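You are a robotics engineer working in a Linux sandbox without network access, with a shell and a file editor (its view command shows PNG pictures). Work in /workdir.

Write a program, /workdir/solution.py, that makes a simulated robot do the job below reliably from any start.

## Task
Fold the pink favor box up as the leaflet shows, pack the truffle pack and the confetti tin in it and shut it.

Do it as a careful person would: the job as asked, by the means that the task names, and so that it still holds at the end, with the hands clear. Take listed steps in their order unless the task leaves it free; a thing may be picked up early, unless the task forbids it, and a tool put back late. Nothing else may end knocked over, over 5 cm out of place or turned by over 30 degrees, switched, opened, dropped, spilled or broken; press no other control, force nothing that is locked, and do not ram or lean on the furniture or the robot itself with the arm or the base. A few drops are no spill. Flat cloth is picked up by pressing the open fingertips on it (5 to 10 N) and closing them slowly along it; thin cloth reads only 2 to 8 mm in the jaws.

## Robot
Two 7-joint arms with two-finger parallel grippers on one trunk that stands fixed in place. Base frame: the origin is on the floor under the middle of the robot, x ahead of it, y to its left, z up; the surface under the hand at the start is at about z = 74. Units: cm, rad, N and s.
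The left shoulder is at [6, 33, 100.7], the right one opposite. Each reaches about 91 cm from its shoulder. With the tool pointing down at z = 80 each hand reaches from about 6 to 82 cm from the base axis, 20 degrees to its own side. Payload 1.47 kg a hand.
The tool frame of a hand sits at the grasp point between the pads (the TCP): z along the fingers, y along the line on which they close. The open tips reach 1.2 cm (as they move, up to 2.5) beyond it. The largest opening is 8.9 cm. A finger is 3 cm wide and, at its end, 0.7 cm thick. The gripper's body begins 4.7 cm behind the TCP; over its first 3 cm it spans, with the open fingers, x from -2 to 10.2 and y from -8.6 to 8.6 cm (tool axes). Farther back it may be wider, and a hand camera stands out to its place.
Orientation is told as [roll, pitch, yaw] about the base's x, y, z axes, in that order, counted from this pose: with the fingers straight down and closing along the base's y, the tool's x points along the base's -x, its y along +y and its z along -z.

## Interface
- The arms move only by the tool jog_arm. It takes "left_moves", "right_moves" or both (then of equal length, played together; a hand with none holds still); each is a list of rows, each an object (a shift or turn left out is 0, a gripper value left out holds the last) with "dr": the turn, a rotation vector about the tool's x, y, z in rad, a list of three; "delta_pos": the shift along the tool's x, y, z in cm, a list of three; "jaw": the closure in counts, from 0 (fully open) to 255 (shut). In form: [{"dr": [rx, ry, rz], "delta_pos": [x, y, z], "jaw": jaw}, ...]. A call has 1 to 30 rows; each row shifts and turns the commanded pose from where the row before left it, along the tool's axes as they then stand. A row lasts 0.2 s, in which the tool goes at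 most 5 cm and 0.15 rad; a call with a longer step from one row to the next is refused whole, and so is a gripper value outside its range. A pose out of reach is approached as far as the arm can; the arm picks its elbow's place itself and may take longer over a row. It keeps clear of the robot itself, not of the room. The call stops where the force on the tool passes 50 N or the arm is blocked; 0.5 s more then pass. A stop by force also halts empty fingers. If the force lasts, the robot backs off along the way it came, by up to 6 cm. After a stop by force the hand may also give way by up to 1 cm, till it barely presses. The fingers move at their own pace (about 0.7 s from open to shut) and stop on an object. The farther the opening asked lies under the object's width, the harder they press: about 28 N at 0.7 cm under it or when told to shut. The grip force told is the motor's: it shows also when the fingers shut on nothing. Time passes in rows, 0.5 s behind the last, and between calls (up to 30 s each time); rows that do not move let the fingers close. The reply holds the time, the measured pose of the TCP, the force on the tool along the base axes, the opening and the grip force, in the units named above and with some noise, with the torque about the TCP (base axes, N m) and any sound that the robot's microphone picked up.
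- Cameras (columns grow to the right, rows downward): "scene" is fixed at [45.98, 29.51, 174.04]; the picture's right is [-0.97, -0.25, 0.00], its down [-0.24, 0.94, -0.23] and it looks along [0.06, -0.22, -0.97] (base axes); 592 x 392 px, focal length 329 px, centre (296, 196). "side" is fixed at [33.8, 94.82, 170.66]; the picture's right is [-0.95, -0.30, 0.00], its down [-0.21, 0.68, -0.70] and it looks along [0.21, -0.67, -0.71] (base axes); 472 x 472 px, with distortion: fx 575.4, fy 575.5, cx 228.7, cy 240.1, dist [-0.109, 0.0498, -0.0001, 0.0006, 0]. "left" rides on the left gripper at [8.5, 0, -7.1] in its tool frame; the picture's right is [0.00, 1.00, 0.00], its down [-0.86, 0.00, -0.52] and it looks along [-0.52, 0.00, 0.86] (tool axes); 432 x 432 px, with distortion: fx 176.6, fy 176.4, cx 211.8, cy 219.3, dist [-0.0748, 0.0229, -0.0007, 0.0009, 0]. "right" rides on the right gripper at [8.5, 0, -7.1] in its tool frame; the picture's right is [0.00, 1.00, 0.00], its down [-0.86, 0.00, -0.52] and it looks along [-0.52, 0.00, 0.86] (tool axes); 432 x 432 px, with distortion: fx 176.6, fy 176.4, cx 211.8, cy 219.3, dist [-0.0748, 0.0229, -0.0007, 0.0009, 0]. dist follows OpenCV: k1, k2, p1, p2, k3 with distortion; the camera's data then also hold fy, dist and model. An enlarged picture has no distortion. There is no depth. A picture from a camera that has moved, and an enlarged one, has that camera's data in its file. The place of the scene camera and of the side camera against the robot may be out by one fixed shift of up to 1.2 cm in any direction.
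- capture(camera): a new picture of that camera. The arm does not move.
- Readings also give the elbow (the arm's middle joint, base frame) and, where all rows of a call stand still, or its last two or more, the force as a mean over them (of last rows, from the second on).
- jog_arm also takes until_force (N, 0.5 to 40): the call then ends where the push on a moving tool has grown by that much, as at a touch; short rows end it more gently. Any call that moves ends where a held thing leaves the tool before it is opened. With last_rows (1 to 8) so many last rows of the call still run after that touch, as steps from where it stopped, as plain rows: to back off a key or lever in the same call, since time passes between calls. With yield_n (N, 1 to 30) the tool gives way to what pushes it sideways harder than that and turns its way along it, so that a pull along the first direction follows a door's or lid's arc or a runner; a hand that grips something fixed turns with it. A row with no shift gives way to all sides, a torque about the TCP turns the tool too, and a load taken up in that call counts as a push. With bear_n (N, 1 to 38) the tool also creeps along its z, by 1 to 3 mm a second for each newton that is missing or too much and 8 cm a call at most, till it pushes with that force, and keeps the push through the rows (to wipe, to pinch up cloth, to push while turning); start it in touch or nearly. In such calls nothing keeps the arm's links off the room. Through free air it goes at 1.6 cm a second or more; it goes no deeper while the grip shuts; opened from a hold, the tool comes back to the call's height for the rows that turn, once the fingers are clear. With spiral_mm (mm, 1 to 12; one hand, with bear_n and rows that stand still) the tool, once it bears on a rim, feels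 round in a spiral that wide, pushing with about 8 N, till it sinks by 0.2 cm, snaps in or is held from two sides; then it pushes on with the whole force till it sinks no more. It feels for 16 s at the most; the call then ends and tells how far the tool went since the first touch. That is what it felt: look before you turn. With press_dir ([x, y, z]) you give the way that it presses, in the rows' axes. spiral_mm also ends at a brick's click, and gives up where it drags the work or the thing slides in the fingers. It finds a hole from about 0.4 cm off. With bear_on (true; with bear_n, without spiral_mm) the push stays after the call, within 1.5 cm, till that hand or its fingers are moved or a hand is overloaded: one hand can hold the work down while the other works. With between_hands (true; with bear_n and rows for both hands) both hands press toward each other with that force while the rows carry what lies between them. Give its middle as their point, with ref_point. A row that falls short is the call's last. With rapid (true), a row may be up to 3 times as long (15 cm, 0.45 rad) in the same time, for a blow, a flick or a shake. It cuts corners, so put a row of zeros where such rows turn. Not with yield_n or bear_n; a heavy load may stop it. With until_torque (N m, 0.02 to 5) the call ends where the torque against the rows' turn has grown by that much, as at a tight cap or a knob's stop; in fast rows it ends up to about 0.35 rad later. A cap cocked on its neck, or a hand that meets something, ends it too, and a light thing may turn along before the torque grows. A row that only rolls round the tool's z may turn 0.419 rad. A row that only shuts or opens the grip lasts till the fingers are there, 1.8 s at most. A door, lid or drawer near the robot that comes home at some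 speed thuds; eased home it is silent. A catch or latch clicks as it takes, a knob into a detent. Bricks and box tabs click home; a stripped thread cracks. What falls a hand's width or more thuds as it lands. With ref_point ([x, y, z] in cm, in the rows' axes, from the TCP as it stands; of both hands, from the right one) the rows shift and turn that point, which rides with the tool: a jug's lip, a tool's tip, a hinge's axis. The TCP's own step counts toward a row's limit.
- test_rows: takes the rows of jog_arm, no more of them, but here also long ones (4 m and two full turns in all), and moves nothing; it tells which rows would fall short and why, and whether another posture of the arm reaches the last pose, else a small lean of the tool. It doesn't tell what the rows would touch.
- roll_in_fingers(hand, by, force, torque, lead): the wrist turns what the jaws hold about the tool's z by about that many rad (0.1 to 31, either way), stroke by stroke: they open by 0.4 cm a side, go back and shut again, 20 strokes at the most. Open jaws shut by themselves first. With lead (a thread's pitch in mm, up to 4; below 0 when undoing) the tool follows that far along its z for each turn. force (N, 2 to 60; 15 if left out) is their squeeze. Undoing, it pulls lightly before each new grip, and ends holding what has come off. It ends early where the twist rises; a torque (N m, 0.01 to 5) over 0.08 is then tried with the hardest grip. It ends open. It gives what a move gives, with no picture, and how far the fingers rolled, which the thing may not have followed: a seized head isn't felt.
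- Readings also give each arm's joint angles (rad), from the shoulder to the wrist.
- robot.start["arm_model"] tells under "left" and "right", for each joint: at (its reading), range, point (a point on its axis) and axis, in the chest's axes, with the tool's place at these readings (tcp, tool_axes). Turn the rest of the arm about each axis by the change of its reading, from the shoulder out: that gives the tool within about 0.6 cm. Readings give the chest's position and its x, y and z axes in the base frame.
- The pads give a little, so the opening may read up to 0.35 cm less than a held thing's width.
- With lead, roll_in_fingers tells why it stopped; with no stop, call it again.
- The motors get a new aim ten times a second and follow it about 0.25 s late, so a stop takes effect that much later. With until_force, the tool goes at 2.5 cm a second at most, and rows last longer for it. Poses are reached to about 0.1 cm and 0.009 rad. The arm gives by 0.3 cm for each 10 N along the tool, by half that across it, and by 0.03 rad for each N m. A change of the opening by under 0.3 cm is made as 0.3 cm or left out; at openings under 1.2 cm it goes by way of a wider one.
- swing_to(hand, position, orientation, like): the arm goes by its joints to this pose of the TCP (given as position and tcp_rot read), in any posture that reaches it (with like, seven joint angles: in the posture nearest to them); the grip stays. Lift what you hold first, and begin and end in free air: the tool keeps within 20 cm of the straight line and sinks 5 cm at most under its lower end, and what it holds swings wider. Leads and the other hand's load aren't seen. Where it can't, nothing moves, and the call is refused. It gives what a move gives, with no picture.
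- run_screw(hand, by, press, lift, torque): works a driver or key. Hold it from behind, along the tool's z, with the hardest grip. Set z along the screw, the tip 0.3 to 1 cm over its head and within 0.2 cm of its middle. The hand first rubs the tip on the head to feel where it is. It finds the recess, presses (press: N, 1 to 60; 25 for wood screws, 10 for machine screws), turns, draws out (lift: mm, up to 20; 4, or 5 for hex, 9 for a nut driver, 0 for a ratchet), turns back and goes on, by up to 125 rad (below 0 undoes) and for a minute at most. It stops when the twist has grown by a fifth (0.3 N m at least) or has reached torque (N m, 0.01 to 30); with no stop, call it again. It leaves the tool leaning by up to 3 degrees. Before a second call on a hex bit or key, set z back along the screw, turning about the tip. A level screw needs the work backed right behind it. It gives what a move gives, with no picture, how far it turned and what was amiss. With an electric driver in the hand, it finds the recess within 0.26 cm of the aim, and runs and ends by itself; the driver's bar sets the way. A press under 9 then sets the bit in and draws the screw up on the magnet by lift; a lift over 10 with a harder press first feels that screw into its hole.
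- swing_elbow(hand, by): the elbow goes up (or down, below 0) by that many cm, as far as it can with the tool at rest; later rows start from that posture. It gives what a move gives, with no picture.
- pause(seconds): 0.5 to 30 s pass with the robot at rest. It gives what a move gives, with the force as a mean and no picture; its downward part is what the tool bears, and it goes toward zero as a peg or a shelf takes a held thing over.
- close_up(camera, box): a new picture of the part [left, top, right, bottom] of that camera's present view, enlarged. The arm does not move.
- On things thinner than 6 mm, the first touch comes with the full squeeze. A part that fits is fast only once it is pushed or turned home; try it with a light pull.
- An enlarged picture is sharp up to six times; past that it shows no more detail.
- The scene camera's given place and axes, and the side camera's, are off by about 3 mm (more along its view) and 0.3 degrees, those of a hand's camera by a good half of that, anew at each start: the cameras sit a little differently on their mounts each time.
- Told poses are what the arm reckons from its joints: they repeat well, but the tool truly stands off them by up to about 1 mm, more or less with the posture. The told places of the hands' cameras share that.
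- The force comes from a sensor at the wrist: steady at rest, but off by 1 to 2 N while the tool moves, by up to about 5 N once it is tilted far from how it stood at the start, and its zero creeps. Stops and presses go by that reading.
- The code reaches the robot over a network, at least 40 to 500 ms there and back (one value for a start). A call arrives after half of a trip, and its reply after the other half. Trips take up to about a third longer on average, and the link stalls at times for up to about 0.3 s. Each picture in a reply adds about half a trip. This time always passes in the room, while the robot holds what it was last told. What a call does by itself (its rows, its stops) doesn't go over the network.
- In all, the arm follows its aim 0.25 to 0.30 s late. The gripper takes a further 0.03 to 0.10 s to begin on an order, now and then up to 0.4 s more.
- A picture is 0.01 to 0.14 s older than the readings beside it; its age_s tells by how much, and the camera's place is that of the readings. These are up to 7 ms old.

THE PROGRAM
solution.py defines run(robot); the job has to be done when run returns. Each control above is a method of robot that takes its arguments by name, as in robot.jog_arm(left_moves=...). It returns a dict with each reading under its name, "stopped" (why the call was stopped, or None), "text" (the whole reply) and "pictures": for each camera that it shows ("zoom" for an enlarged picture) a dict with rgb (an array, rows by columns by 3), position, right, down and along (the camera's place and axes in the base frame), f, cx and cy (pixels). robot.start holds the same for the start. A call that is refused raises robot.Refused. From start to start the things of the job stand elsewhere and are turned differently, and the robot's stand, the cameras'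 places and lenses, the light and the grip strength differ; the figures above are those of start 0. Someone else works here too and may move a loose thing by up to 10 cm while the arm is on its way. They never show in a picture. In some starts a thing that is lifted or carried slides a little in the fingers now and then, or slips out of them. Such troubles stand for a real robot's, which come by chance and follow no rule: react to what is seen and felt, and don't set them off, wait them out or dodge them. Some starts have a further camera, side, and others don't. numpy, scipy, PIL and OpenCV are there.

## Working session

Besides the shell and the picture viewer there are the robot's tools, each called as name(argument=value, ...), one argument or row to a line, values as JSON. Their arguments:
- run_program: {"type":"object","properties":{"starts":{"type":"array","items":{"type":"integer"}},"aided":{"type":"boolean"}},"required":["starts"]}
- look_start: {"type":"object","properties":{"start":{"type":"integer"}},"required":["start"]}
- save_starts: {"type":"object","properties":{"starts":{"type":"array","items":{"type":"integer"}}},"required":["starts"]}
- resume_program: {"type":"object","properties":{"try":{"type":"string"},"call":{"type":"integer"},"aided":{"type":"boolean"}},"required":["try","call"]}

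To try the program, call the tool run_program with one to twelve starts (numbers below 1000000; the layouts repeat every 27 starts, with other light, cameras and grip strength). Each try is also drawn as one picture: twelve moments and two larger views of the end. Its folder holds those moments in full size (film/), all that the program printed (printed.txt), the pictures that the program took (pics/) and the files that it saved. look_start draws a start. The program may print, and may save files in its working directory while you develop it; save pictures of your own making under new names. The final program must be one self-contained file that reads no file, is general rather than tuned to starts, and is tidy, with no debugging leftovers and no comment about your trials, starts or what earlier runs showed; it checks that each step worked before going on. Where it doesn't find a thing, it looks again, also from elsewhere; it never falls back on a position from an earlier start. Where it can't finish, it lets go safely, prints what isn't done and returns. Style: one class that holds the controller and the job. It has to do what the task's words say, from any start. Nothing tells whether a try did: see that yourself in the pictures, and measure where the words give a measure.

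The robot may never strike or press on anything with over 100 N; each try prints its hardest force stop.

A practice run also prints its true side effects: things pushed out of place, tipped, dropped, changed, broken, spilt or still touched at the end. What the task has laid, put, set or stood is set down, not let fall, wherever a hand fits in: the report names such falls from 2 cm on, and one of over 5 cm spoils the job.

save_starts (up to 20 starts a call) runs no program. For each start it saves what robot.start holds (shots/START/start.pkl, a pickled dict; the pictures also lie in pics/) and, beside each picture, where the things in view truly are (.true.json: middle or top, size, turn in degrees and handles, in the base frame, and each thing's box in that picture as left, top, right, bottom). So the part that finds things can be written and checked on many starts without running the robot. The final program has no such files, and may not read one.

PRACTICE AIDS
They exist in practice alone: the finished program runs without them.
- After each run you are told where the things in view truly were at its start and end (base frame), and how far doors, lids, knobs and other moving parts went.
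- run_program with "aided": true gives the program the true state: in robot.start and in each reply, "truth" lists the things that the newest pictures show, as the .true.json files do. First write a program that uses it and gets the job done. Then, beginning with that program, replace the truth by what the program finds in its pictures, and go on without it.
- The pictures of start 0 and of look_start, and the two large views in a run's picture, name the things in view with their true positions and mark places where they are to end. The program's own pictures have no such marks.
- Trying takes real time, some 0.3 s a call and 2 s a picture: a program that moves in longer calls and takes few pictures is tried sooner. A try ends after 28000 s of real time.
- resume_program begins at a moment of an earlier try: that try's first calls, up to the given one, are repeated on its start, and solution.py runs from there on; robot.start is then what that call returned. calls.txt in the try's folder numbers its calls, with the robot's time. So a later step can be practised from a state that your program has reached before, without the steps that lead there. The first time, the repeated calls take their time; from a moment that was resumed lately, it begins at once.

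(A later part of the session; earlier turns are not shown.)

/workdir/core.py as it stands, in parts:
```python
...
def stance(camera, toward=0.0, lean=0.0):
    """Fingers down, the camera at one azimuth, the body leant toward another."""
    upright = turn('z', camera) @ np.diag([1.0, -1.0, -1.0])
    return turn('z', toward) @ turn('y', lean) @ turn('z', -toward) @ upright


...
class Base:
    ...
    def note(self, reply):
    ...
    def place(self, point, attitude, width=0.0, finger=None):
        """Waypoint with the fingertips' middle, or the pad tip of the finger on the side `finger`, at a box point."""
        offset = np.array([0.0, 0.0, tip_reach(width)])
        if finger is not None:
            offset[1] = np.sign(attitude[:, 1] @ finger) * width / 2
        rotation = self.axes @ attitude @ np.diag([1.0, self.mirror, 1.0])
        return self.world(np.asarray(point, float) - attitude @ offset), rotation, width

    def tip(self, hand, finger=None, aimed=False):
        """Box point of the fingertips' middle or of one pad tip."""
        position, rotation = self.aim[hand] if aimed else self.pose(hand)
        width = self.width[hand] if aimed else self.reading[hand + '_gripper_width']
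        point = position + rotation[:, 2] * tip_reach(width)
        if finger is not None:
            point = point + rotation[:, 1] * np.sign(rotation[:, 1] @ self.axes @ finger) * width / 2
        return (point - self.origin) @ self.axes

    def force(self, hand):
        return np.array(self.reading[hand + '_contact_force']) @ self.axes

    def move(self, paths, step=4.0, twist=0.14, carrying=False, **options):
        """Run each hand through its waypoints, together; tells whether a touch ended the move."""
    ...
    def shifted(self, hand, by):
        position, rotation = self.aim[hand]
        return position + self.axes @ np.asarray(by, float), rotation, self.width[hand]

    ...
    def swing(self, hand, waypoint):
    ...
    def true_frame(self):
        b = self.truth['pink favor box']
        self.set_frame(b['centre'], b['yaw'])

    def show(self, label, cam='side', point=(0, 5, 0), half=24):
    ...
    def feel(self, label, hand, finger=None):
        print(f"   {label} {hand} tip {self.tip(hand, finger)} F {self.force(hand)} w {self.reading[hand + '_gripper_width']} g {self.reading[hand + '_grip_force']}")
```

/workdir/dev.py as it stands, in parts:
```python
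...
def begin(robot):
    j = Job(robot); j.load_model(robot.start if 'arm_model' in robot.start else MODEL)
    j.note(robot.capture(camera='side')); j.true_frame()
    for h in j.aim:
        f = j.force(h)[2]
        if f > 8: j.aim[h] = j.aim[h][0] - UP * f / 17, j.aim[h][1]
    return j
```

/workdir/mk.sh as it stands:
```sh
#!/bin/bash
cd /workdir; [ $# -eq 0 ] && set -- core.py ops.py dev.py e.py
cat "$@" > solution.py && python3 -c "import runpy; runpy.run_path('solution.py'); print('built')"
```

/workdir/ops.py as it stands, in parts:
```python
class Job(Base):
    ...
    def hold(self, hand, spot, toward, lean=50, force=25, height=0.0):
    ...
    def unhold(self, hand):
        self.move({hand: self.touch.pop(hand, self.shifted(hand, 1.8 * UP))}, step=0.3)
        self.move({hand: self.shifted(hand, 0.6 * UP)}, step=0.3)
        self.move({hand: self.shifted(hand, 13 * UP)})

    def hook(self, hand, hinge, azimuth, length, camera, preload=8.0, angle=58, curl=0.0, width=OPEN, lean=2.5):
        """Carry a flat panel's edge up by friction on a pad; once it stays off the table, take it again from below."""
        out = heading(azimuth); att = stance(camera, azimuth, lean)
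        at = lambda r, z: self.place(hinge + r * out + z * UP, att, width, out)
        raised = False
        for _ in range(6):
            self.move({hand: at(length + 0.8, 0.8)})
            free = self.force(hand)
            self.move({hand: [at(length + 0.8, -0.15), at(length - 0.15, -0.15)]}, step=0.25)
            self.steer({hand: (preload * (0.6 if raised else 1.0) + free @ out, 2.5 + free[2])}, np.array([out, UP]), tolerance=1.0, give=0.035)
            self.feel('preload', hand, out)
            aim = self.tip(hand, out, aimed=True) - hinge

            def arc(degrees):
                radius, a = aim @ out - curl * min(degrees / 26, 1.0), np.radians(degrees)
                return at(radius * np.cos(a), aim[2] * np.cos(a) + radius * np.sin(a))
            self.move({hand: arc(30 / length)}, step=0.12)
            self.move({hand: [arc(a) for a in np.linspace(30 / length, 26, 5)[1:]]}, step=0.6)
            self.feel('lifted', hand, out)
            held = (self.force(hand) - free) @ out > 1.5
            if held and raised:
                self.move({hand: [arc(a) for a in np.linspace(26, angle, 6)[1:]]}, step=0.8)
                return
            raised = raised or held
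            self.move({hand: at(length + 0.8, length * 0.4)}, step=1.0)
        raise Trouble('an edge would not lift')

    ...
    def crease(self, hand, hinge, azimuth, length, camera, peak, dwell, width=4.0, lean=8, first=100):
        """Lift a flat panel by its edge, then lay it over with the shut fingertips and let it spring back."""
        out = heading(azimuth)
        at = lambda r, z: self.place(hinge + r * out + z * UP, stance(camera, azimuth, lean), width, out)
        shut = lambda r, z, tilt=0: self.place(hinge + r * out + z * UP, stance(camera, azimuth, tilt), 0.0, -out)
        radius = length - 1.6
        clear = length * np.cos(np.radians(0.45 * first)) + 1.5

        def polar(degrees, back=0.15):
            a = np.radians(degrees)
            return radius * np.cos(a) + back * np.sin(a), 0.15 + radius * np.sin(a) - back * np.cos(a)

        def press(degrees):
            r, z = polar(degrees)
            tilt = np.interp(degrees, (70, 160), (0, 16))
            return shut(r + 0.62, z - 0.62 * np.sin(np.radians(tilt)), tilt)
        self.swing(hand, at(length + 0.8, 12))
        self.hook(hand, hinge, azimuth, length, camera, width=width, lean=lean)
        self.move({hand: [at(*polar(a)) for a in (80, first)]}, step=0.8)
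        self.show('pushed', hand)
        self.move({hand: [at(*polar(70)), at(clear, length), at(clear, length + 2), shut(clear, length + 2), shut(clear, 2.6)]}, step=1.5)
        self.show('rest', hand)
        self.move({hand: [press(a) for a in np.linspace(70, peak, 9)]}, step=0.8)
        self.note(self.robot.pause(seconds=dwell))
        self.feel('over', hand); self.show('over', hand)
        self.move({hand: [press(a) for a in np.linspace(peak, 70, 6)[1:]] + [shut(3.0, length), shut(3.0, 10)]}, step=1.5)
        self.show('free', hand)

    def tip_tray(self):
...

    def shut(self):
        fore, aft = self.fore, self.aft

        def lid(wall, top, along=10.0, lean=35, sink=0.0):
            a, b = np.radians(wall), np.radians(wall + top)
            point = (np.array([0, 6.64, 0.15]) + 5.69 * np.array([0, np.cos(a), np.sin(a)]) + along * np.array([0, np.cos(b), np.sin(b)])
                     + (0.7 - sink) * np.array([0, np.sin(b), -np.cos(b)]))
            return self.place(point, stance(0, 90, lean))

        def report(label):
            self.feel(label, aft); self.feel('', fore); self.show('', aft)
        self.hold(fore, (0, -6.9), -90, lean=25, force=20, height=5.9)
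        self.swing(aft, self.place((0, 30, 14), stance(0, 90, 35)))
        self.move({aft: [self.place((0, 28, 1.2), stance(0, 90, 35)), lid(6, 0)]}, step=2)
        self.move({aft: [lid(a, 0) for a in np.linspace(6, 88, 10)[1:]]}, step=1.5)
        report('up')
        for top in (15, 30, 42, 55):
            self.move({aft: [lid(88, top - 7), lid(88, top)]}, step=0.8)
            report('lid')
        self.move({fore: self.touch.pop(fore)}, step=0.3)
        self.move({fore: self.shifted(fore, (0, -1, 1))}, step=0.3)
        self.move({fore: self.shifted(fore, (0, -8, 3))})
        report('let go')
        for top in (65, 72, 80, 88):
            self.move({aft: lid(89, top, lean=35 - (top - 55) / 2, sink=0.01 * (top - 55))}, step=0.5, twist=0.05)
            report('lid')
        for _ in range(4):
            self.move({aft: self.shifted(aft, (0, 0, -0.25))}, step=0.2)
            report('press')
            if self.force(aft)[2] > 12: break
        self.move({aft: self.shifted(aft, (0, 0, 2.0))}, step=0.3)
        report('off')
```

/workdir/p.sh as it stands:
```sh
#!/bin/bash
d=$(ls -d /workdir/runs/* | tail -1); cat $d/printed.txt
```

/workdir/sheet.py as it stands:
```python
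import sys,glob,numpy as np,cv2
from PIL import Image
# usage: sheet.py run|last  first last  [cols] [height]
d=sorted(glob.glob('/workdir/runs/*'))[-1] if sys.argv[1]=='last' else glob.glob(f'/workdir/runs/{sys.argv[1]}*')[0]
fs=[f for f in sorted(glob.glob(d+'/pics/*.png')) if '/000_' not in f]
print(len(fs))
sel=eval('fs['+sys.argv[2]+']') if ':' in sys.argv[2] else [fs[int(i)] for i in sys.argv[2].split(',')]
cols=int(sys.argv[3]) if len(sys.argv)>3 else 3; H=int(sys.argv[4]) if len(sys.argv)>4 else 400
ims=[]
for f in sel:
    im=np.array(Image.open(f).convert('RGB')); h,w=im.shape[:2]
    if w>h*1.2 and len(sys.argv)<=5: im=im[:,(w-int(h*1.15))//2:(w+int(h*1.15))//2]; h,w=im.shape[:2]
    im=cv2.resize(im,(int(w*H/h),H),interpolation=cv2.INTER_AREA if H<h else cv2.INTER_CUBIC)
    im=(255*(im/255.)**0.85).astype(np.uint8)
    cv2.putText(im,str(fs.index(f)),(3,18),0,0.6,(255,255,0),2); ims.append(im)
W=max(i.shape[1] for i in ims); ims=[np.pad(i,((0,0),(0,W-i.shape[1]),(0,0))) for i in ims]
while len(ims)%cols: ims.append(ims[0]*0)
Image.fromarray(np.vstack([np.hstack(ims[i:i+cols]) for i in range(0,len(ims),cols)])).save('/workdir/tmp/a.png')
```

```bash
cd /workdir
python3 - <<'EOF'
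s=open('/workdir/ops.py').read()
a=s.index("    def shut(self):")
s=s[:a]+'''    def shut(self):
        fore, aft = self.fore, self.aft
        ray = lambda degrees: np.array([0, np.cos(np.radians(degrees)), np.sin(np.radians(degrees))])
        knee = lambda wall: np.array([0, 6.64, 0.15]) + 5.69 * ray(wall)

        def lid(wall, top, along=10.0, lean=35, sink=0.0):
            return self.place(knee(wall) + along * ray(wall + top) + (0.7 - sink) * ray(wall + top - 90), stance(0, 90, lean))

        def flap(top, bend, along=2.5, off=0.0):
            return self.place(knee(90) + 12.32 * ray(90 + top) + along * ray(90 + top + bend) + (0.75 + off) * ray(top + bend), stance(0, -90, 40))

        def report(label):
            self.feel(label, aft); self.feel('', fore); self.show('', aft)
        self.hold(fore, (0, -6.9), -90, lean=25, force=20, height=5.9)
        self.swing(aft, self.place((0, 30, 14), stance(0, 90, 35)))
        self.move({aft: [self.place((0, 28, 1.2), stance(0, 90, 35)), lid(6, 0)]}, step=2)
        self.move({aft: [lid(a, 0) for a in np.linspace(6, 88, 10)[1:]]}, step=1.5)
        self.move({aft: [lid(90, 12), lid(90, 25, 9, 40), lid(90, 35, 6, 40), lid(90, 45, 4.5, 40), lid(90, 56, 4.5, 35, 0.15)]}, step=0.8)
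        report('lid')
        self.move({fore: self.touch.pop(fore)}, step=0.3)
        self.move({fore: self.shifted(fore, (0, -1, 1))}, step=0.3)
        self.move({fore: self.shifted(fore, (0, -8, 3))})
        self.swing(fore, flap(56, 70, off=7))
        report('let go')
        self.move({fore: [flap(56, 70, off=1), flap(56, 90), flap(56, 108)]}, step=0.6)
        report('tuck')
        for top in (63, 70):
            self.move({fore: flap(top, 108), aft: lid(90, top, 4.5, 35, 0.15)}, step=0.3)
            report('tuck')
        self.move({fore: self.shifted(fore, (0, -2.5, 1))}, step=0.5)
        report('in')
        self.move({aft: [lid(90, top, 4.5, 30, 0.15) for top in (78, 85)]}, step=0.3)
        report('lid')
        self.move({fore: [self.place((0, -8, 11), stance(0, -90, 35)), self.place((0, -4.5, 9), stance(0, -90, 35)), self.place((0, -4.5, 6.6), stance(0, -90, 35))]}, step=0.6)
        for _ in range(5):
            self.move({fore: self.shifted(fore, (0, 0, -0.25))}, step=0.2)
            report('press')
            if self.force(fore)[2] > 10: break
        self.move({h: self.shifted(h, (0, 0, 6.0)) for h in (fore, aft)}, step=0.3)
        self.move({fore: self.shifted(fore, (0, -10, 8.0)), aft: self.shifted(aft, (0, 10, 8.0))})
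        report('off')
'''
s=s.replace("""        self.show('pushed', hand)
""","").replace("""        self.show('rest', hand)
""","").replace("""            self.feel('preload', hand, out)
""","").replace("""            self.feel('lifted', hand, out)
""","")
open('/workdir/ops.py','w').write(s)
EOF
cat > e.py <<'EOF'


def run(robot):
    j = begin(robot)
    fore, aft = j.fore, j.aft
    j.move({aft: j.shifted(aft, (0, 0, -0.7))}, step=0.2)
    j.move({fore: j.place((0, -6.33, 2.2), stance(0), 6)}, step=1)
    j.move({fore: [j.place((0, -4.5, 8), stance(0), 7), j.place((0, -2, 20), stance(0), 7)]}, step=2)
    j.hold(fore, (0, 16.5), -90, lean=35, force=25)
    j.move({aft: j.shifted(aft, (0, 0, 1))}, step=0.3); j.move({aft: j.shifted(aft, (0, 4, 12))})
    j.crease(aft, np.array([0, 24.65, 0.0]), 90, 4.85, 0, 130, 2)
    j.move({aft: j.shifted(aft, (0, 4, 8))})
    for side, peak in ((1, 152), (-1, 152)):
        j.crease(aft, np.array([8.17 * side, 20.4, 0.0]), 90 - 90 * side, 4.93, 90, peak, 10)
        j.move({aft: j.shifted(aft, (0, 6, 6))})
    j.unhold(fore)
    j.move({j.aft: j.shifted(j.aft, (0, 8, 8))})
    j.show('free'); j.true_frame()
    j.tip_tray(); j.show('tipped'); j.true_frame()
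    j.shut()
    j.show('end')
EOF
./mk.sh
```

```text
built
```

resume_program(
  try="039_start20",
  call=244,
  aided=true,
)

```text
start 20: the program ran to its end; ended at 808 s after 152 calls; force stops 0; side effects: none; picture: runs/045_start20/film.png
truly, at the start (base frame, cm): pink favor box middle [56.3, -4.6, 74.1], turned 0.0 degrees; truffle pack middle [54.7, -32.8, 74.9], turned 177.0 degrees; pink favor box inside top [56.3, -4.5, 74.3], turned 0.0 degrees; confetti tin middle [70.2, 27.6, 74.9], turned -93.0 degrees; pink favor box left front ear middle [44.8, -13.9, 74.1], turned to -0.0 degrees (shut 90.0, open 0.0); pink favor box inner wall middle [56.3, -20.5, 74.1], turned to -0.0 degrees (shut 90.0, open 0.0); pink favor box wall top middle [56.3, -17.4, 74.1], turned to -0.0 degrees (shut 90.0, open 0.0); pink favor box front wall middle [56.3, -14.2, 74.1], turned to -0.0 degrees (shut 90.0, open 0.0); pink favor box left side middle [44.8, -4.6, 74.1], turned to -0.0 degrees (shut 90.0, open 0.0); coupe glass middle [54.1, -41.7, 78.4], turned -90.0 degrees; pink favor box left back ear middle [44.8, 4.6, 74.1], turned to 0.0 degrees (shut 90.0, open 0.0); coupe glass middle [51.5, -51.5, 78.4], turned -90.0 degrees; pink favor box right front ear middle [67.8, -13.9, 74.1], turned to -0.0 degrees (shut 90.0, open 0.0); coupe glass middle [61.9, -48.1, 78.4], turned -90.0 degrees; coupe glass middle [69.3, -41.2, 78.4], turned -90.0 degrees; pink favor box back wall middle [56.3, 4.9, 74.1], turned to -0.0 degrees (shut 90.0, open 0.0)
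truly, at the end (base frame, cm): pink favor box middle [55.1, -4.5, 74.2], turned 0.0 degrees; truffle pack middle [54.7, -32.8, 74.9], turned 177.0 degrees; pink favor box inside top [55.1, -4.3, 74.3], turned 0.0 degrees; confetti tin middle [70.2, 27.6, 74.9], turned -93.0 degrees; pink favor box lid flap middle [55.1, 2.2, 92.3], turned to 34.4 degrees (shut 90.0, open 0.0); pink favor box lid middle [55.1, 4.9, 84.5], turned to 50.8 degrees (shut 90.0, open 0.0); pink favor box left lid wing middle [46.8, 2.7, 84.5], turned to 89.0 degrees (shut 90.0, open 0.0); pink favor box right lid wing middle [63.3, 2.7, 84.5], turned to 88.5 degrees (shut 90.0, open 0.0); pink favor box wall top middle [55.1, -10.9, 79.9], turned to 80.6 degrees (shut 90.0, open 0.0); pink favor box front wall middle [55.1, -11.2, 77.0], turned to 89.6 degrees (shut 90.0, open 0.0); pink favor box inner wall middle [55.1, -10.5, 77.1], turned to 98.6 degrees (shut 90.0, open 0.0); pink favor box back wall middle [55.1, 4.0, 76.3], turned to 48.9 degrees (shut 90.0, open 0.0); pink favor box left front ear middle [49.3, -10.8, 77.0], turned to 89.6 degrees (shut 90.0, open 0.0); pink favor box right front ear middle [60.8, -10.9, 77.0], turned to 89.6 degrees (shut 90.0, open 0.0); pink favor box left back ear middle [49.3, 2.0, 77.0], turned to 86.4 degrees (shut 90.0, open 0.0); pink favor box right back ear middle [60.8, 2.0, 77.0], turned to 86.4 degrees (shut 90.0, open 0.0)
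truly, parts that move: pink favor box left front ear turns from 90 (shut) to 0 (open) degrees: -0 at the start, -0 to 90.4 on the way, 89.6 at the end; pink favor box inner wall turns from 90 (shut) to 0 (open) degrees: -0 at the start, -0 to 101.8 on the way, 98.6 at the end; pink favor box wall top turns from 90 (shut) to 0 (open) degrees: -0 at the start, -0 to 80.6 on the way, 80.6 at the end; pink favor box front wall turns from 90 (shut) to 0 (open) degrees: -0 at the start, -0 to 90.4 on the way, 89.6 at the end; pink favor box left side turns from 90 (shut) to 0 (open) degrees: -0 at the start, -0 to 88.8 on the way, 88.8 at the end; pink favor box left back ear turns from 90 (shut) to 0 (open) degrees: 0 at the start, 0 to 90 on the way, 86.4 at the end; pink favor box right front ear turns from 90 (shut) to 0 (open) degrees: -0 at the start, -0 to 90.3 on the way, 89.6 at the end; pink favor box back wall turns from 90 (shut) to 0 (open) degrees: -0 at the start, -0 to 90.4 on the way, 48.9 at the end
4.2, 74.9] 0.0 6
641s free: rlw=89 | box [55.0, -4.2, 74.9] 0.0 6
   over left tip [-5.77 20.4   1.89] F [0.7 1.  3.2] w 0.0 g 22.1
694s over: llw=149 | box [55.0, -4.2, 74.9] 0.0 6
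698s free: llw=89 | box [55.0, -4.2, 74.9] 0.0 6
709s free:  | box [55.0, -4.2, 74.1] 0.0 0
730s tipped: bw=16 | box [55.0, -4.2, 74.1] 0.0 0
      SOUND heard: click, click
   hold [-0.4  0.3 -0.2] right tip [ 0.14 -6.94  5.85] F [-1.   0.7 20.2] w 0.0 g 20.8
   lid left tip [0.   3.29 8.87] F [-1.5  2.5  0.8] w 0.0 g 22.0
    right tip [ 0.15 -6.98  5.89] F [-0.3 -0.8 19.8] w 0.0 g 21.6
763s : bw=90 iw=99 lbe=90 ld=48 rbe=90 wt=81 | box [55.1, -4.3, 74.2] 0.0 0
   let go left tip [0.1  3.25 8.92] F [-0.4  0.8  1.7] w 0.0 g 21.9
    right tip [  0.07 -10.21  17.52] F [-0.7  0.1 -0.3] w 0.0 g 21.8
772s : ld=46 | box [55.1, -4.5, 74.1] 0.0 0
   tuck left tip [0.07 3.21 8.87] F [-0.5  0.6  0. ] w 0.0 g 21.8
    right tip [ 0.08 -5.01 10.57] F [-0.1 -0.9  0.7] w 0.0 g 22.1
777s : ld=48 lf=105 | box [55.1, -4.5, 74.1] 0.0 0
   tuck left tip [0.03 2.93 8.43] F [0.  0.6 0.9] w 0.0 g 20.9
    right tip [-0.03 -5.54  9.09] F [-1.  -0.4  0.5] w 0.0 g 21.9
780s : ld=55 | box [55.0, -4.4, 74.1] 0.0 0
   tuck left tip [0.04 2.69 7.98] F [-0.4  1.6  2.5] w 0.0 g 22.3
    right tip [ 0.08 -5.82  7.59] F [-0.7 -1.  -0.2] w 0.0 g 21.8
783s : ld=62 | box [55.1, -4.4, 74.1] 0.0 0
   in left tip [0.01 2.65 7.95] F [0.2 0.2 1.8] w 0.0 g 21.8
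    right tip [ 0.01 -8.33  8.56] F [-0.7  0.2 -0.1] w 0.0 g 22.3
786s : lf=72 | box [55.1, -4.4, 74.1] 0.0 0
   lid left tip [0.06 2.19 6.91] F [-0.4  0.2  3.3] w 0.0 g 22.1
    right tip [ 0.01 -8.31  8.54] F [-0.7  0.1 -0.2] w 0.0 g 22.3
788s : ld=78 lf=69 | box [55.1, -4.6, 74.1] 0.0 0
   press left tip [0.03 2.25 6.78] F [-0.2  0.2 -0.1] w 0.0 g 22.2
    right tip [ 0.1  -4.55  6.83] F [-2.5 -1.1  7.5] w 0.0 g 21.5
794s : ld=87 lf=19 | box [55.1, -4.6, 74.1] 0.0 0
   press left tip [0.03 2.25 6.79] F [-0.1  0.2 -0.1] w 0.0 g 21.8
    right tip [ 0.14 -4.54  6.66] F [-3.5 -1.4 10. ] w 0.0 g 21.4
797s : lf=12 | box [55.1, -4.6, 74.1] 0.0 0
   press left tip [0.03 2.25 6.79] F [-0.2  0.3 -0.1] w 0.0 g 22.0
    right tip [ 0.14 -4.54  6.62] F [-4.1 -1.3 12.4] w 0.0 g 21.9
799s : lf=9 | box [55.1, -4.5, 74.1] 0.0 0
   off left tip [-0.03 12.27 20.79] F [-0.2  0.2 -0.3] w 0.0 g 21.9
    right tip [  0.02 -14.59  19.96] F [-0.5  0.7 -0.4] w 0.0 g 21.9
806s : bw=49 lbe=86 ld=51 lf=34 rbe=86 | box [55.1, -4.5, 74.2] 0.0 0
806s end:  | box [55.1, -4.5, 74.2] 0.0 0
```

```bash
cd /workdir && ./p.sh | head -5; grep -n close_up runs/045_start20/calls.txt | tail -3; python3 - <<'EOF'
s=open('/workdir/core.py').read()
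s=s.replace("    def tip(self, hand,",'''    def against(self, point, normal, attitude, gap=0.0):
        """Waypoint with the shut fingertips touching a board whose mid-plane has this point and outward normal."""
        nx, ny, nz = normal @ attitude
        reach = max(1.6 * abs(nx) + 0.62 * abs(ny), 0.8 * abs(nx) + 1.3 * abs(ny) + 0.8 * nz)
        return self.place(point + (reach + 0.15 + gap) * normal, attitude)

    def tip(self, hand,''')
open('/workdir/core.py','w').write(s)
s=open('/workdir/ops.py').read()
s=s.replace("return self.place(knee(wall) + along * ray(wall + top) + (0.7 - sink) * ray(wall + top - 90), stance(0, 90, lean))",
"return self.against(knee(wall) + along * ray(wall + top), ray(wall + top - 90), stance(0, 90, lean), -sink)")
s=s.replace("return self.place(knee(90) + 12.32 * ray(90 + top) + along * ray(90 + top + bend) + (0.75 + off) * ray(top + bend), stance(0, -90, 40))",
"return self.against(knee(90) + 12.32 * ray(90 + top) + along * ray(90 + top + bend), ray(top + bend), stance(0, -90, 40), off)")
s=s.replace("for top in (63, 70):","for top in (64, 72):")
s=s.replace("self.place((0, -4.5, 6.6), stance(0, -90, 35))]}, step=0.6)","self.place((0, -4.5, 7.0), stance(0, -90, 35))]}, step=0.6)").replace("for _ in range(5):\n            self.move({fore: self.shifted(fore, (0, 0, -0.25))}","for _ in range(8):\n            self.move({fore: self.shifted(fore, (0, 0, -0.25))}")
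s=s.replace("self.feel(label, aft); self.feel('', fore); self.show('', aft)","self.show(label + str(self.force(fore)) + str(self.force(aft)), aft)")
open('/workdir/ops.py','w').write(s)
EOF
cat > e.py <<'EOF'


def run(robot):
    j = begin(robot)
    j.shut()
    j.show('end')
EOF
./mk.sh
```

```text
   hold [-0.6 -0.3 -0.4] right tip [ 0.07 16.6   1.17] F [-0.9 -0.5 24. ] w 0.0 g 21.1
   over left tip [ 0.05 23.4   2.63] F [2.  2.7 0.3] w 0.0 g 21.8
579s over: bw=6 fw=90 iw=100 lbe=84 lfe=90 ls=89 lf=126 rbe=84 rfe=90 rs=89 wt=79 | box [55.0, -4.2, 74.9] 0.0 6
583s free: lf=72 | box [55.0, -4.2, 74.9] 0.0 6
   over left tip [ 5.84 20.41  1.84] F [ 1.8 -0.7  2.1] w 0.0 g 21.6
348:348 709.3 s close_up
356:356 730.1 s close_up
396:396 807.2 s close_up
built
```

resume_program(
  try="045_start20",
  call=356,
  aided=true,
)

```text
start 20: the program ran to its end; ended at 820 s after 52 calls; force stops 0; side effects: none; picture: runs/046_start20/film.png
truly, at the start (base frame, cm): pink favor box middle [56.3, -4.6, 74.1], turned 0.0 degrees; truffle pack middle [54.7, -32.8, 74.9], turned 177.0 degrees; pink favor box inside top [56.3, -4.5, 74.3], turned 0.0 degrees; confetti tin middle [70.2, 27.6, 74.9], turned -93.0 degrees; pink favor box left front ear middle [44.8, -13.9, 74.1], turned to -0.0 degrees (shut 90.0, open 0.0); pink favor box inner wall middle [56.3, -20.5, 74.1], turned to -0.0 degrees (shut 90.0, open 0.0); pink favor box wall top middle [56.3, -17.4, 74.1], turned to -0.0 degrees (shut 90.0, open 0.0); pink favor box front wall middle [56.3, -14.2, 74.1], turned to -0.0 degrees (shut 90.0, open 0.0); pink favor box left side middle [44.8, -4.6, 74.1], turned to -0.0 degrees (shut 90.0, open 0.0); coupe glass middle [54.1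, -41.7, 78.4], turned -90.0 degrees; pink favor box left back ear middle [44.8, 4.6, 74.1], turned to 0.0 degrees (shut 90.0, open 0.0); coupe glass middle [51.5, -51.5, 78.4], turned -90.0 degrees; pink favor box right front ear middle [67.8, -13.9, 74.1], turned to -0.0 degrees (shut 90.0, open 0.0); coupe glass middle [61.9, -48.1, 78.4], turned -90.0 degrees; coupe glass middle [69.3, -41.2, 78.4], turned -90.0 degrees; pink favor box back wall middle [56.3, 4.9, 74.1], turned to -0.0 degrees (shut 90.0, open 0.0)
truly, at the end (base frame, cm): pink favor box middle [55.1, -4.5, 74.2], turned 0.0 degrees; truffle pack middle [54.7, -32.8, 74.9], turned 177.0 degrees; pink favor box inside top [55.1, -4.4, 74.3], turned 0.0 degrees; confetti tin middle [70.2, 27.6, 74.9], turned -93.0 degrees; pink favor box wall top middle [55.1, -10.9, 79.9], turned to 80.6 degrees (shut 90.0, open 0.0); pink favor box front wall middle [55.1, -11.2, 77.0], turned to 89.6 degrees (shut 90.0, open 0.0); pink favor box inner wall middle [55.1, -10.5, 77.1], turned to 98.6 degrees (shut 90.0, open 0.0); pink favor box lid flap middle [55.1, -10.1, 76.8], turned to 84.7 degrees (shut 90.0, open 0.0); pink favor box back wall middle [55.1, 2.2, 77.0], turned to 88.0 degrees (shut 90.0, open 0.0); pink favor box left front ear middle [49.4, -10.9, 77.0], turned to 89.6 degrees (shut 90.0, open 0.0); pink favor box right front ear middle [60.9, -10.9, 77.0], turned to 89.6 degrees (shut 90.0, open 0.0); pink favor box lid middle [55.1, -3.8, 79.5], turned to 95.1 degrees (shut 90.0, open 0.0); pink favor box left back ear middle [49.4, 1.8, 77.0], turned to 89.7 degrees (shut 90.0, open 0.0); pink favor box right back ear middle [60.9, 1.8, 77.0], turned to 89.7 degrees (shut 90.0, open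 0.0); pink favor box left lid wing middle [46.9, -4.0, 77.4], turned to 88.8 degrees (shut 90.0, open 0.0); pink favor box right lid wing middle [63.4, -4.0, 77.4], turned to 88.5 degrees (shut 90.0, open 0.0)
truly, parts that move: pink favor box left front ear turns from 90 (shut) to 0 (open) degrees: -0 at the start, -0 to 90.2 on the way, 89.6 at the end; pink favor box inner wall turns from 90 (shut) to 0 (open) degrees: -0 at the start, -0 to 101.8 on the way, 98.6 at the end; pink favor box wall top turns from 90 (shut) to 0 (open) degrees: -0 at the start, -0 to 80.6 on the way, 80.6 at the end; pink favor box front wall turns from 90 (shut) to 0 (open) degrees: -0 at the start, -0 to 90.2 on the way, 89.6 at the end; pink favor box left side turns from 90 (shut) to 0 (open) degrees: -0 at the start, -0 to 88.8 on the way, 88.8 at the end; pink favor box left back ear turns from 90 (shut) to 0 (open) degrees: 0 at the start, 0 to 90.1 on the way, 89.7 at the end; pink favor box right front ear turns from 90 (shut) to 0 (open) degrees: -0 at the start, -0 to 90.1 on the way, 89.6 at the end; pink favor box back wall turns from 90 (shut) to 0 (open) degrees: -0 at the start, -0 to 90.5 on the way, 88 at the end
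      SOUND heard: click, click
   hold [-1.   0.1  0.6] right tip [ 0.18 -6.9   5.88] F [ 0.   0.5 19.8] w 0.0 g 21.0
765s lid[ 0.1 -1.2 19.5][-1.7  3.2  2.4]: bw=90 fw=90 iw=99 lbe=90 lfe=90 llw=89 ls=89 ld=54 lf=72 rbe=90 rfe=90 rlw=89 rs=89 wt=80 | box [55.1, -4.3, 74.1] 0.0 0
774s let go[-0.8  0.2 -0.4][-0.1  0.6  1.4]: lf=60 | box [55.2, -4.5, 74.1] 0.0 0
779s tuck[ 0.  -1.9  1.1][-0.4  1.9  0.4]: bw=89 ld=57 lf=106 | box [55.2, -4.4, 74.1] 0.0 0
782s tuck[-0.5 -1.3 -0.1][-0.1  1.4  1.9]: bw=88 ld=66 lf=103 | box [55.2, -4.3, 74.1] 0.0 0
785s tuck[-0.7 -1.4  0.6][0.4 1.1 1.2]: ld=75 lf=100 | box [55.2, -4.3, 74.1] 0.0 0
787s in[-0.6  0.4 -0.2][-0.7  0.5  2.6]: lf=96 | box [55.2, -4.3, 74.1] 0.0 0
790s lid[-0.7  0.4 -0.1][-0.2 -0.6  2.8]: ld=86 lf=92 | box [55.2, -4.4, 74.1] 0.0 0
796s press[-0.4  0.   1.2][-0.2  0.2 -0.4]: ld=90 lf=89 | box [55.2, -4.4, 74.1] 0.0 0
798s press[-0.4  0.2  1.3][-0.2  0.3 -0.3]: ld=91 | box [55.2, -4.4, 74.1] 0.0 0
800s press[-0.6  0.4  1.3][-0.1  0.3 -0.3]: ld=92 lf=88 | box [55.2, -4.4, 74.1] 0.0 0
802s press[-0.7  0.5  1.4][-0.2  0.4 -0.4]: ld=93 lf=87 | box [55.2, -4.4, 74.1] 0.0 0
805s press[-1.   0.8  2.7][-0.2  0.3 -0.4]:  | box [55.2, -4.4, 74.1] 0.0 0
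807s press[-1.1  1.2  4.5][-0.1  0.2 -0.3]: ld=95 lf=85 | box [55.2, -4.4, 74.2] 0.0 0
809s press[-1.6  1.4  6.9][-0.1  0.3 -0.3]:  | box [55.2, -4.4, 74.2] 0.0 0
811s press[-3.4  1.4 11.2][-0.1  0.2 -0.2]:  | box [55.2, -4.4, 74.1] 0.0 0
818s off[-0.9  0.8 -0.6][ 0.1 -0.2 -0.4]:  | box [55.1, -4.5, 74.2] 0.0 0
818s end:  | box [55.1, -4.5, 74.2] 0.0 0
```

```bash
cd /workdir
python3 sheet.py last 1,2,4,-1 4 330; grep -n "capture" runs/046_start20/calls.txt | sed -n '1,12p' | tr '\n' ';'; tail -1 runs/046_start20/calls.txt
```

```text
19
157:157 338.9 s capture;179:179 377.1 s capture;181:181 380.8 s capture;185:185 392.6 s capture;191:191 406.7 s capture;194:194 410.7 s capture;195:195 411.3 s capture;200:200 425.2 s capture;202:202 428.9 s capture;204:204 431.7 s capture;206:206 434.5 s capture;208:208 438.6 s capture;408 819.3 s close_up
```

View /workdir/tmp/a.png

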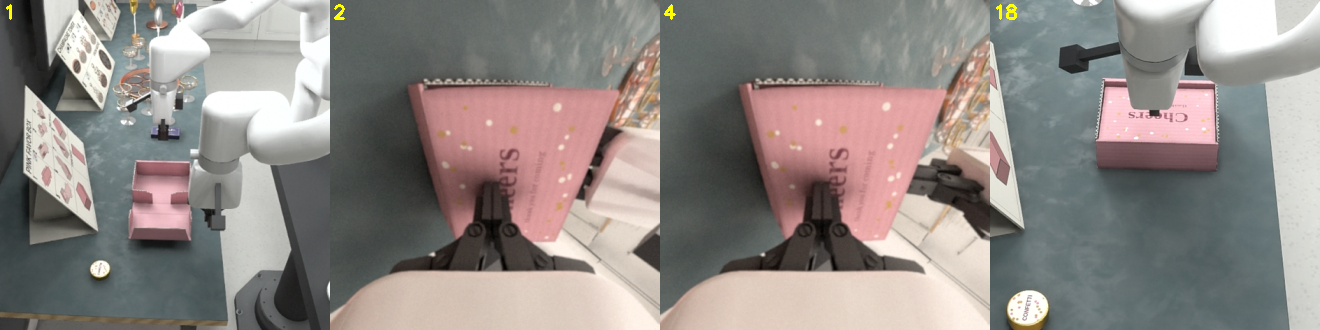

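```bash
cd /workdir && python3 - <<'EOF'
s=open('/workdir/ops.py').read()
a=s.index("        self.move({aft: [lid(90, 12), lid(90, 25, 9, 40)")
s=s[:a]+'''        self.move({aft: [lid(90, 12), lid(90, 22, 9, 40), lid(90, 30, 6, 40), lid(90, 40, 4.5, 40)]}, step=0.8)
        report('lid')
        self.move({fore: self.touch.pop(fore)}, step=0.3)
        self.move({fore: self.shifted(fore, (0, -1, 0.6))}, step=0.3)
        self.move({fore: [self.place((0, -13, 7.5), stance(90, -90, 30)), self.place((0, -12, 17), stance(90, -90, 40)), flap(40, 55, off=1.5)]}, step=2)
        report('let go')
        self.move({fore: [flap(44, 75), flap(50, 95), flap(56, 108)], aft: [lid(90, t, 4.5, 35) for t in (44, 50, 56)]}, step=0.5)
        report('tuck')
        for top in (64, 72):
            self.move({fore: flap(top, 108), aft: lid(90, top, 4.5, 35, 0.1)}, step=0.3)
            report('tuck')
        self.move({fore: self.shifted(fore, (0, -2.5, 1))}, step=0.5)
        self.move({fore: self.shifted(fore, (0, -6, 5))})
        for top in (84, 89, 93):
            self.move({aft: lid(90, top, 4.5, 30, 0.15)}, step=0.3)
            report('lid')
            self.move({aft: self.shifted(aft, (0, 0.5, 1.5))}, step=0.3)
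            report('off')
            self.note(self.robot.pause(seconds=20))
            report('later')
'''
s=s.replace("ray(top + bend), stance(0, -90, 40), off)","ray(top + bend), stance(90, -90, 40), off)")
s=s.replace("""self.show(label + str(self.force(fore)) + str(self.force(aft)), aft)""","""self.show(label + str(self.force(fore)) + str(self.force(aft)), fore)""")
open('/workdir/ops.py','w').write(s)
EOF
./mk.sh
```

```text
built
```

resume_program(
  try="045_start20",
  call=356,
  aided=true,
)

```text
start 20: the program ran to its end; ended at 868 s after 45 calls; force stops 0; side effects: none; picture: runs/047_start20/film.png
truly, at the start (base frame, cm): pink favor box middle [56.3, -4.6, 74.1], turned 0.0 degrees; truffle pack middle [54.7, -32.8, 74.9], turned 177.0 degrees; pink favor box inside top [56.3, -4.5, 74.3], turned 0.0 degrees; confetti tin middle [70.2, 27.6, 74.9], turned -93.0 degrees; pink favor box left front ear middle [44.8, -13.9, 74.1], turned to -0.0 degrees (shut 90.0, open 0.0); pink favor box inner wall middle [56.3, -20.5, 74.1], turned to -0.0 degrees (shut 90.0, open 0.0); pink favor box wall top middle [56.3, -17.4, 74.1], turned to -0.0 degrees (shut 90.0, open 0.0); pink favor box front wall middle [56.3, -14.2, 74.1], turned to -0.0 degrees (shut 90.0, open 0.0); pink favor box left side middle [44.8, -4.6, 74.1], turned to -0.0 degrees (shut 90.0, open 0.0); coupe glass middle [54.1, -41.7, 78.4], turned -90.0 degrees; pink favor box left back ear middle [44.8, 4.6, 74.1], turned to 0.0 degrees (shut 90.0, open 0.0); coupe glass middle [51.5, -51.5, 78.4], turned -90.0 degrees; pink favor box right front ear middle [67.8, -13.9, 74.1], turned to -0.0 degrees (shut 90.0, open 0.0); coupe glass middle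 [61.9, -48.1, 78.4], turned -90.0 degrees; coupe glass middle [69.3, -41.2, 78.4], turned -90.0 degrees; pink favor box back wall middle [56.3, 4.9, 74.1], turned to -0.0 degrees (shut 90.0, open 0.0)
truly, at the end (base frame, cm): pink favor box middle [54.9, -21.7, 74.1], turned 0.0 degrees; truffle pack middle [54.7, -32.8, 74.9], turned 177.0 degrees; pink favor box inside top [54.9, -21.5, 74.3], turned 0.0 degrees; confetti tin middle [70.2, 27.6, 74.9], turned -93.0 degrees; pink favor box lid middle [54.9, -7.0, 82.7], turned to 16.7 degrees (shut 90.0, open 0.0); pink favor box lid flap middle [54.9, -4.9, 89.6], turned to 71.8 degrees (shut 90.0, open 0.0); pink favor box right lid wing middle [63.1, -8.5, 84.2], turned to 88.6 degrees (shut 90.0, open 0.0); pink favor box left lid wing middle [46.6, -8.6, 84.2], turned to 89.0 degrees (shut 90.0, open 0.0); pink favor box wall top middle [54.9, -28.0, 79.9], turned to 80.6 degrees (shut 90.0, open 0.0); pink favor box inner wall middle [54.9, -27.7, 77.1], turned to 98.6 degrees (shut 90.0, open 0.0); pink favor box front wall middle [54.9, -28.4, 77.0], turned to 89.6 degrees (shut 90.0, open 0.0); pink favor box right back ear middle [60.7, -15.1, 77.1], turned to 84.7 degrees (shut 90.0, open 0.0); pink favor box left back ear middle [49.1, -15.1, 77.1], turned to 84.7 degrees (shut 90.0, open 0.0); pink favor box back wall middle [54.9, -12.8, 75.9], turned to 38.1 degrees (shut 90.0, open 0.0); pink favor box right side middle [63.6, -21.7, 77.0], turned to 88.8 degrees (shut 90.0, open 0.0); pink favor box left side middle [46.2, -21.7, 77.0], turned to 88.8 degrees (shut 90.0, open 0.0)
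truly, parts that move: pink favor box left front ear turns from 90 (shut) to 0 (open) degrees: -0 at the start, -0 to 90.4 on the way, 89.6 at the end; pink favor box inner wall turns from 90 (shut) to 0 (open) degrees: -0 at the start, -0 to 99.7 on the way, 98.6 at the end; pink favor box wall top turns from 90 (shut) to 0 (open) degrees: -0 at the start, -0 to 80.6 on the way, 80.6 at the end; pink favor box front wall turns from 90 (shut) to 0 (open) degrees: -0 at the start, -0 to 90.4 on the way, 89.6 at the end; pink favor box left side turns from 90 (shut) to 0 (open) degrees: -0 at the start, -0 to 88.8 on the way, 88.8 at the end; pink favor box left back ear turns from 90 (shut) to 0 (open) degrees: 0 at the start, 0 to 90 on the way, 84.7 at the end; pink favor box right front ear turns from 90 (shut) to 0 (open) degrees: -0 at the start, -0 to 90.4 on the way, 89.6 at the end; pink favor box back wall turns from 90 (shut) to 0 (open) degrees: -0 at the start, -0 to 90.4 on the way, 38.1 at the end
      SOUND heard: click, click
   hold [-0.7  0.3  0.4] right tip [ 0.12 -6.87  5.88] F [-1.3  0.  19.9] w 0.0 g 21.1
761s lid[-1.6 -1.1 20.4][0.1 1.2 2.4]: bw=90 fw=90 iw=99 lbe=90 lfe=90 llw=89 ls=89 ld=38 lf=72 rbe=90 rfe=90 rlw=89 rs=89 wt=80 | box [55.1, -4.3, 74.1] 0.0 0
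769s let go[-0.8 -0.2 -0.2][-0.2  0.  -0.4]: bw=56 lbe=87 ld=20 rbe=87 | box [55.1, -12.8, 74.1] 0.0 0
774s tuck[-0.9  0.4 -0.4][-0.4  0.8  0.4]: bw=48 | box [55.0, -16.8, 74.1] 0.0 0
778s tuck[-0.9  0.2 -0.6][-0.3  0.1 -0.5]: bw=44 lbe=86 ld=18 rbe=86 | box [55.0, -18.2, 74.2] 0.0 0
781s tuck[-0.9  0.4 -0.1][-0.5  0.5 -0.1]: bw=42 | box [55.0, -19.1, 74.2] 0.0 0
786s lid[-0.8  0.2 -0.1][-0.4  0.2 -0.3]: bw=38 | box [54.9, -21.2, 74.1] 0.0 0
789s off[-0.7  0.4 -0.2][-0.3  0.1 -0.5]:  | box [54.9, -21.2, 74.1] 0.0 0
811s later[-0.8  0.5 -0.2][-0.1  0.1 -0.4]:  | box [54.9, -21.2, 74.1] 0.0 0
814s lid[-0.8  0.4 -0.3][ 0.   0.  -0.1]:  | box [54.9, -21.6, 74.1] 0.0 0
817s off[-0.7  0.4 -0.2][-0.1  0.1 -0.5]:  | box [54.9, -21.6, 74.1] 0.0 0
838s later[-0.8  0.4 -0.5][-0.1 -0.1 -0.5]:  | box [54.9, -21.6, 74.1] 0.0 0
842s lid[-0.5  0.3 -0.6][-0.1  0.  -0.5]:  | box [54.9, -21.7, 74.1] 0.0 0
844s off[-0.6  0.2 -0.4][ 0.   0.2 -0.6]:  | box [54.9, -21.7, 74.1] 0.0 0
866s later[-0.6  0.  -0.5][ 0.   0.2 -0.8]:  | box [54.9, -21.7, 74.1] 0.0 0
866s end:  | box [54.9, -21.7, 74.1] 0.0 0
```

```bash
cd /workdir
python3 - <<'EOF'
s=open('/workdir/ops.py').read()
s=s.replace("lid(90, 40, 4.5, 40)]}, step=0.8)","lid(90, 42, 4.5, 40), lid(90, 50, 4.5, 37), lid(90, 57, 4.5, 35)]}, step=0.8)")
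s=s.replace("""self.move({fore: self.shifted(fore, (0, -1, 0.6))}, step=0.3)
        self.move({fore: [self.place((0, -13, 7.5), stance(90, -90, 30)), self.place((0, -12, 17), stance(90, -90, 40)), flap(40, 55, off=1.5)]}, step=2)""",
"""self.move({fore: self.shifted(fore, (0, -1, 0.2))}, step=0.3)
        self.move({fore: [self.place((0, -13, 6.5), stance(90, -90, 45)), self.place((0, -12, 14), stance(90, -90, 40)), flap(57, 55, off=1.5)]}, step=2)""")
s=s.replace("self.move({fore: [flap(44, 75), flap(50, 95), flap(56, 108)], aft: [lid(90, t, 4.5, 35) for t in (44, 50, 56)]}, step=0.5)","self.move({fore: [flap(57, 75), flap(57, 95), flap(57, 108)]}, step=0.5)")
s=s.replace("self.hold(fore, (0, -6.9), -90, lean=25, force=20, height=5.9)","self.hold(fore, (0, -6.9), -90, lean=45, force=15, height=5.9)")
open('/workdir/ops.py','w').write(s)
EOF
./mk.sh
```

```text
built
```

resume_program(
  try="045_start20",
  call=356,
  aided=true,
)

```text
start 20: the program ran to its end; ended at 873 s after 49 calls; force stops 0; side effects: favor lid is still touched; picture: runs/048_start20/film.png
truly, at the start (base frame, cm): pink favor box middle [56.3, -4.6, 74.1], turned 0.0 degrees; truffle pack middle [54.7, -32.8, 74.9], turned 177.0 degrees; pink favor box inside top [56.3, -4.5, 74.3], turned 0.0 degrees; confetti tin middle [70.2, 27.6, 74.9], turned -93.0 degrees; pink favor box left front ear middle [44.8, -13.9, 74.1], turned to -0.0 degrees (shut 90.0, open 0.0); pink favor box inner wall middle [56.3, -20.5, 74.1], turned to -0.0 degrees (shut 90.0, open 0.0); pink favor box wall top middle [56.3, -17.4, 74.1], turned to -0.0 degrees (shut 90.0, open 0.0); pink favor box front wall middle [56.3, -14.2, 74.1], turned to -0.0 degrees (shut 90.0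, open 0.0); pink favor box left side middle [44.8, -4.6, 74.1], turned to -0.0 degrees (shut 90.0, open 0.0); coupe glass middle [54.1, -41.7, 78.4], turned -90.0 degrees; pink favor box left back ear middle [44.8, 4.6, 74.1], turned to 0.0 degrees (shut 90.0, open 0.0); coupe glass middle [51.5, -51.5, 78.4], turned -90.0 degrees; pink favor box right front ear middle [67.8, -13.9, 74.1], turned to -0.0 degrees (shut 90.0, open 0.0); coupe glass middle [61.9, -48.1, 78.4], turned -90.0 degrees; coupe glass middle [69.3, -41.2, 78.4], turned -90.0 degrees; pink favor box back wall middle [56.3, 4.9, 74.1], turned to -0.0 degrees (shut 90.0, open 0.0)
truly, at the end (base frame, cm): pink favor box middle [55.2, -3.8, 74.1], turned 0.0 degrees; truffle pack middle [54.7, -32.8, 74.9], turned 177.0 degrees; pink favor box inside top [55.2, -3.7, 74.3], turned 0.0 degrees; confetti tin middle [70.2, 27.6, 74.9], turned -93.0 degrees; pink favor box lid middle [55.2, -2.7, 81.6], turned to 77.3 degrees (shut 90.0, open 0.0); pink favor box back wall middle [55.2, 3.0, 77.0], turned to 86.4 degrees (shut 90.0, open 0.0); pink favor box left back ear middle [49.4, 2.5, 77.1], turned to 89.3 degrees (shut 90.0, open 0.0); pink favor box right back ear middle [60.9, 2.5, 77.1], turned to 89.3 degrees (shut 90.0, open 0.0); pink favor box left lid wing middle [46.9, -3.6, 79.6], turned to 89.0 degrees (shut 90.0, open 0.0); pink favor box right lid wing middle [63.4, -3.6, 79.6], turned to 88.6 degrees (shut 90.0, open 0.0); pink favor box lid flap middle [55.2, -10.4, 81.7], turned to 57.7 degrees (shut 90.0, open 0.0); pink favor box wall top middle [55.2, -10.2, 79.9], turned to 79.8 degrees (shut 90.0, open 0.0); pink favor box left side middle [46.5, -3.9, 77.0], turned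 to 89.0 degrees (shut 90.0, open 0.0); pink favor box inner wall middle [55.2, -9.8, 77.2], turned to 99.3 degrees (shut 90.0, open 0.0); pink favor box right side middle [63.9, -3.8, 77.0], turned to 89.0 degrees (shut 90.0, open 0.0); pink favor box front wall middle [55.2, -10.5, 77.0], turned to 89.6 degrees (shut 90.0, open 0.0)
truly, parts that move: pink favor box left front ear turns from 90 (shut) to 0 (open) degrees: -0 at the start, -0 to 90.4 on the way, 89.6 at the end; pink favor box inner wall turns from 90 (shut) to 0 (open) degrees: -0 at the start, -0 to 99.7 on the way, 99.3 at the end; pink favor box wall top turns from 90 (shut) to 0 (open) degrees: -0 at the start, -0 to 79.8 on the way, 79.8 at the end; pink favor box front wall turns from 90 (shut) to 0 (open) degrees: -0 at the start, -0 to 90.4 on the way, 89.6 at the end; pink favor box left side turns from 90 (shut) to 0 (open) degrees: -0 at the start, -0 to 89 on the way, 89 at the end; pink favor box left back ear turns from 90 (shut) to 0 (open) degrees: 0 at the start, 0 to 90.6 on the way, 89.3 at the end; pink favor box right front ear turns from 90 (shut) to 0 (open) degrees: -0 at the start, -0 to 90 on the way, 89.6 at the end; pink favor box back wall turns from 90 (shut) to 0 (open) degrees: -0 at the start, -0 to 90.5 on the way, 86.4 at the end
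      SOUND heard: click, click
   hold [-0.8  0.3 -0.3] right tip [-0.1  -7.7   2.49] F [-0.9  0.3  0. ] w 0.0 g 22.2
768s lid[-0.7 -2.4  0. ][-1.   3.1  0.9]: bw=90 fw=90 iw=100 lbe=90 lfe=90 llw=89 ls=89 ld=56 lf=72 rbe=90 rfe=90 rlw=89 rs=89 wt=80 | box [55.0, -4.0, 74.1] 0.0 0
777s let go[-0.8  0.4 -0.3][-0.6  0.7  1.3]: ld=58 | box [55.1, -3.8, 74.1] 0.0 0
780s tuck[-1.6 -1.4  1.1][-0.2  2.   0.5]: bw=89 ld=61 lf=78 | box [55.1, -3.7, 74.1] 0.0 0
783s tuck[-0.6 -0.5  0.4][0.3 0.5 1.1]: ld=68 | box [55.1, -3.7, 74.1] 0.0 0
786s tuck[-0.5 -0.1  0.5][-0.5 -0.1  0.6]: ld=76 lf=75 | box [55.1, -3.5, 74.1] 0.0 0
792s lid[-0.6  0.5 -0.3][-0.5  0.6  4.7]: bw=90 ld=81 lf=58 | box [55.1, -3.6, 74.1] 0.0 0
795s off[-0.6  0.5 -0.3][-0.5  0.4  0.3]: bw=88 ld=68 | box [55.2, -3.7, 74.1] 0.0 0
816s later[-0.7  0.4 -0.2][-0.1  0.4  0.3]:  | box [55.2, -3.8, 74.1] 0.0 0
819s lid[-0.9  0.4 -0.4][-1.7  1.1  6.9]: bw=90 ld=83 lf=49 | box [55.2, -3.8, 74.1] 0.0 0
822s off[-0.6  0.5 -0.3][-0.1  0.8  0.5]: bw=87 ld=74 lf=58 | box [55.1, -3.8, 74.1] 0.0 0
844s later[-0.7  0.2 -0.5][0.  0.3 0.5]:  | box [55.1, -3.8, 74.1] 0.0 0
847s lid[-0.8  0.4 -0.5][-3.1  1.   9.4]: bw=90 ld=84 lf=42 | box [55.2, -3.8, 74.1] 0.0 0
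850s off[-0.5  0.4 -0.5][-0.8 -0.1  0.9]: bw=86 ld=78 lf=58 | box [55.2, -3.8, 74.1] 0.0 0
871s later[-0.5  0.1 -0.6][0.  0.3 0.3]:  | box [55.2, -3.8, 74.1] 0.0 0
871s end:  | box [55.2, -3.8, 74.1] 0.0 0
```

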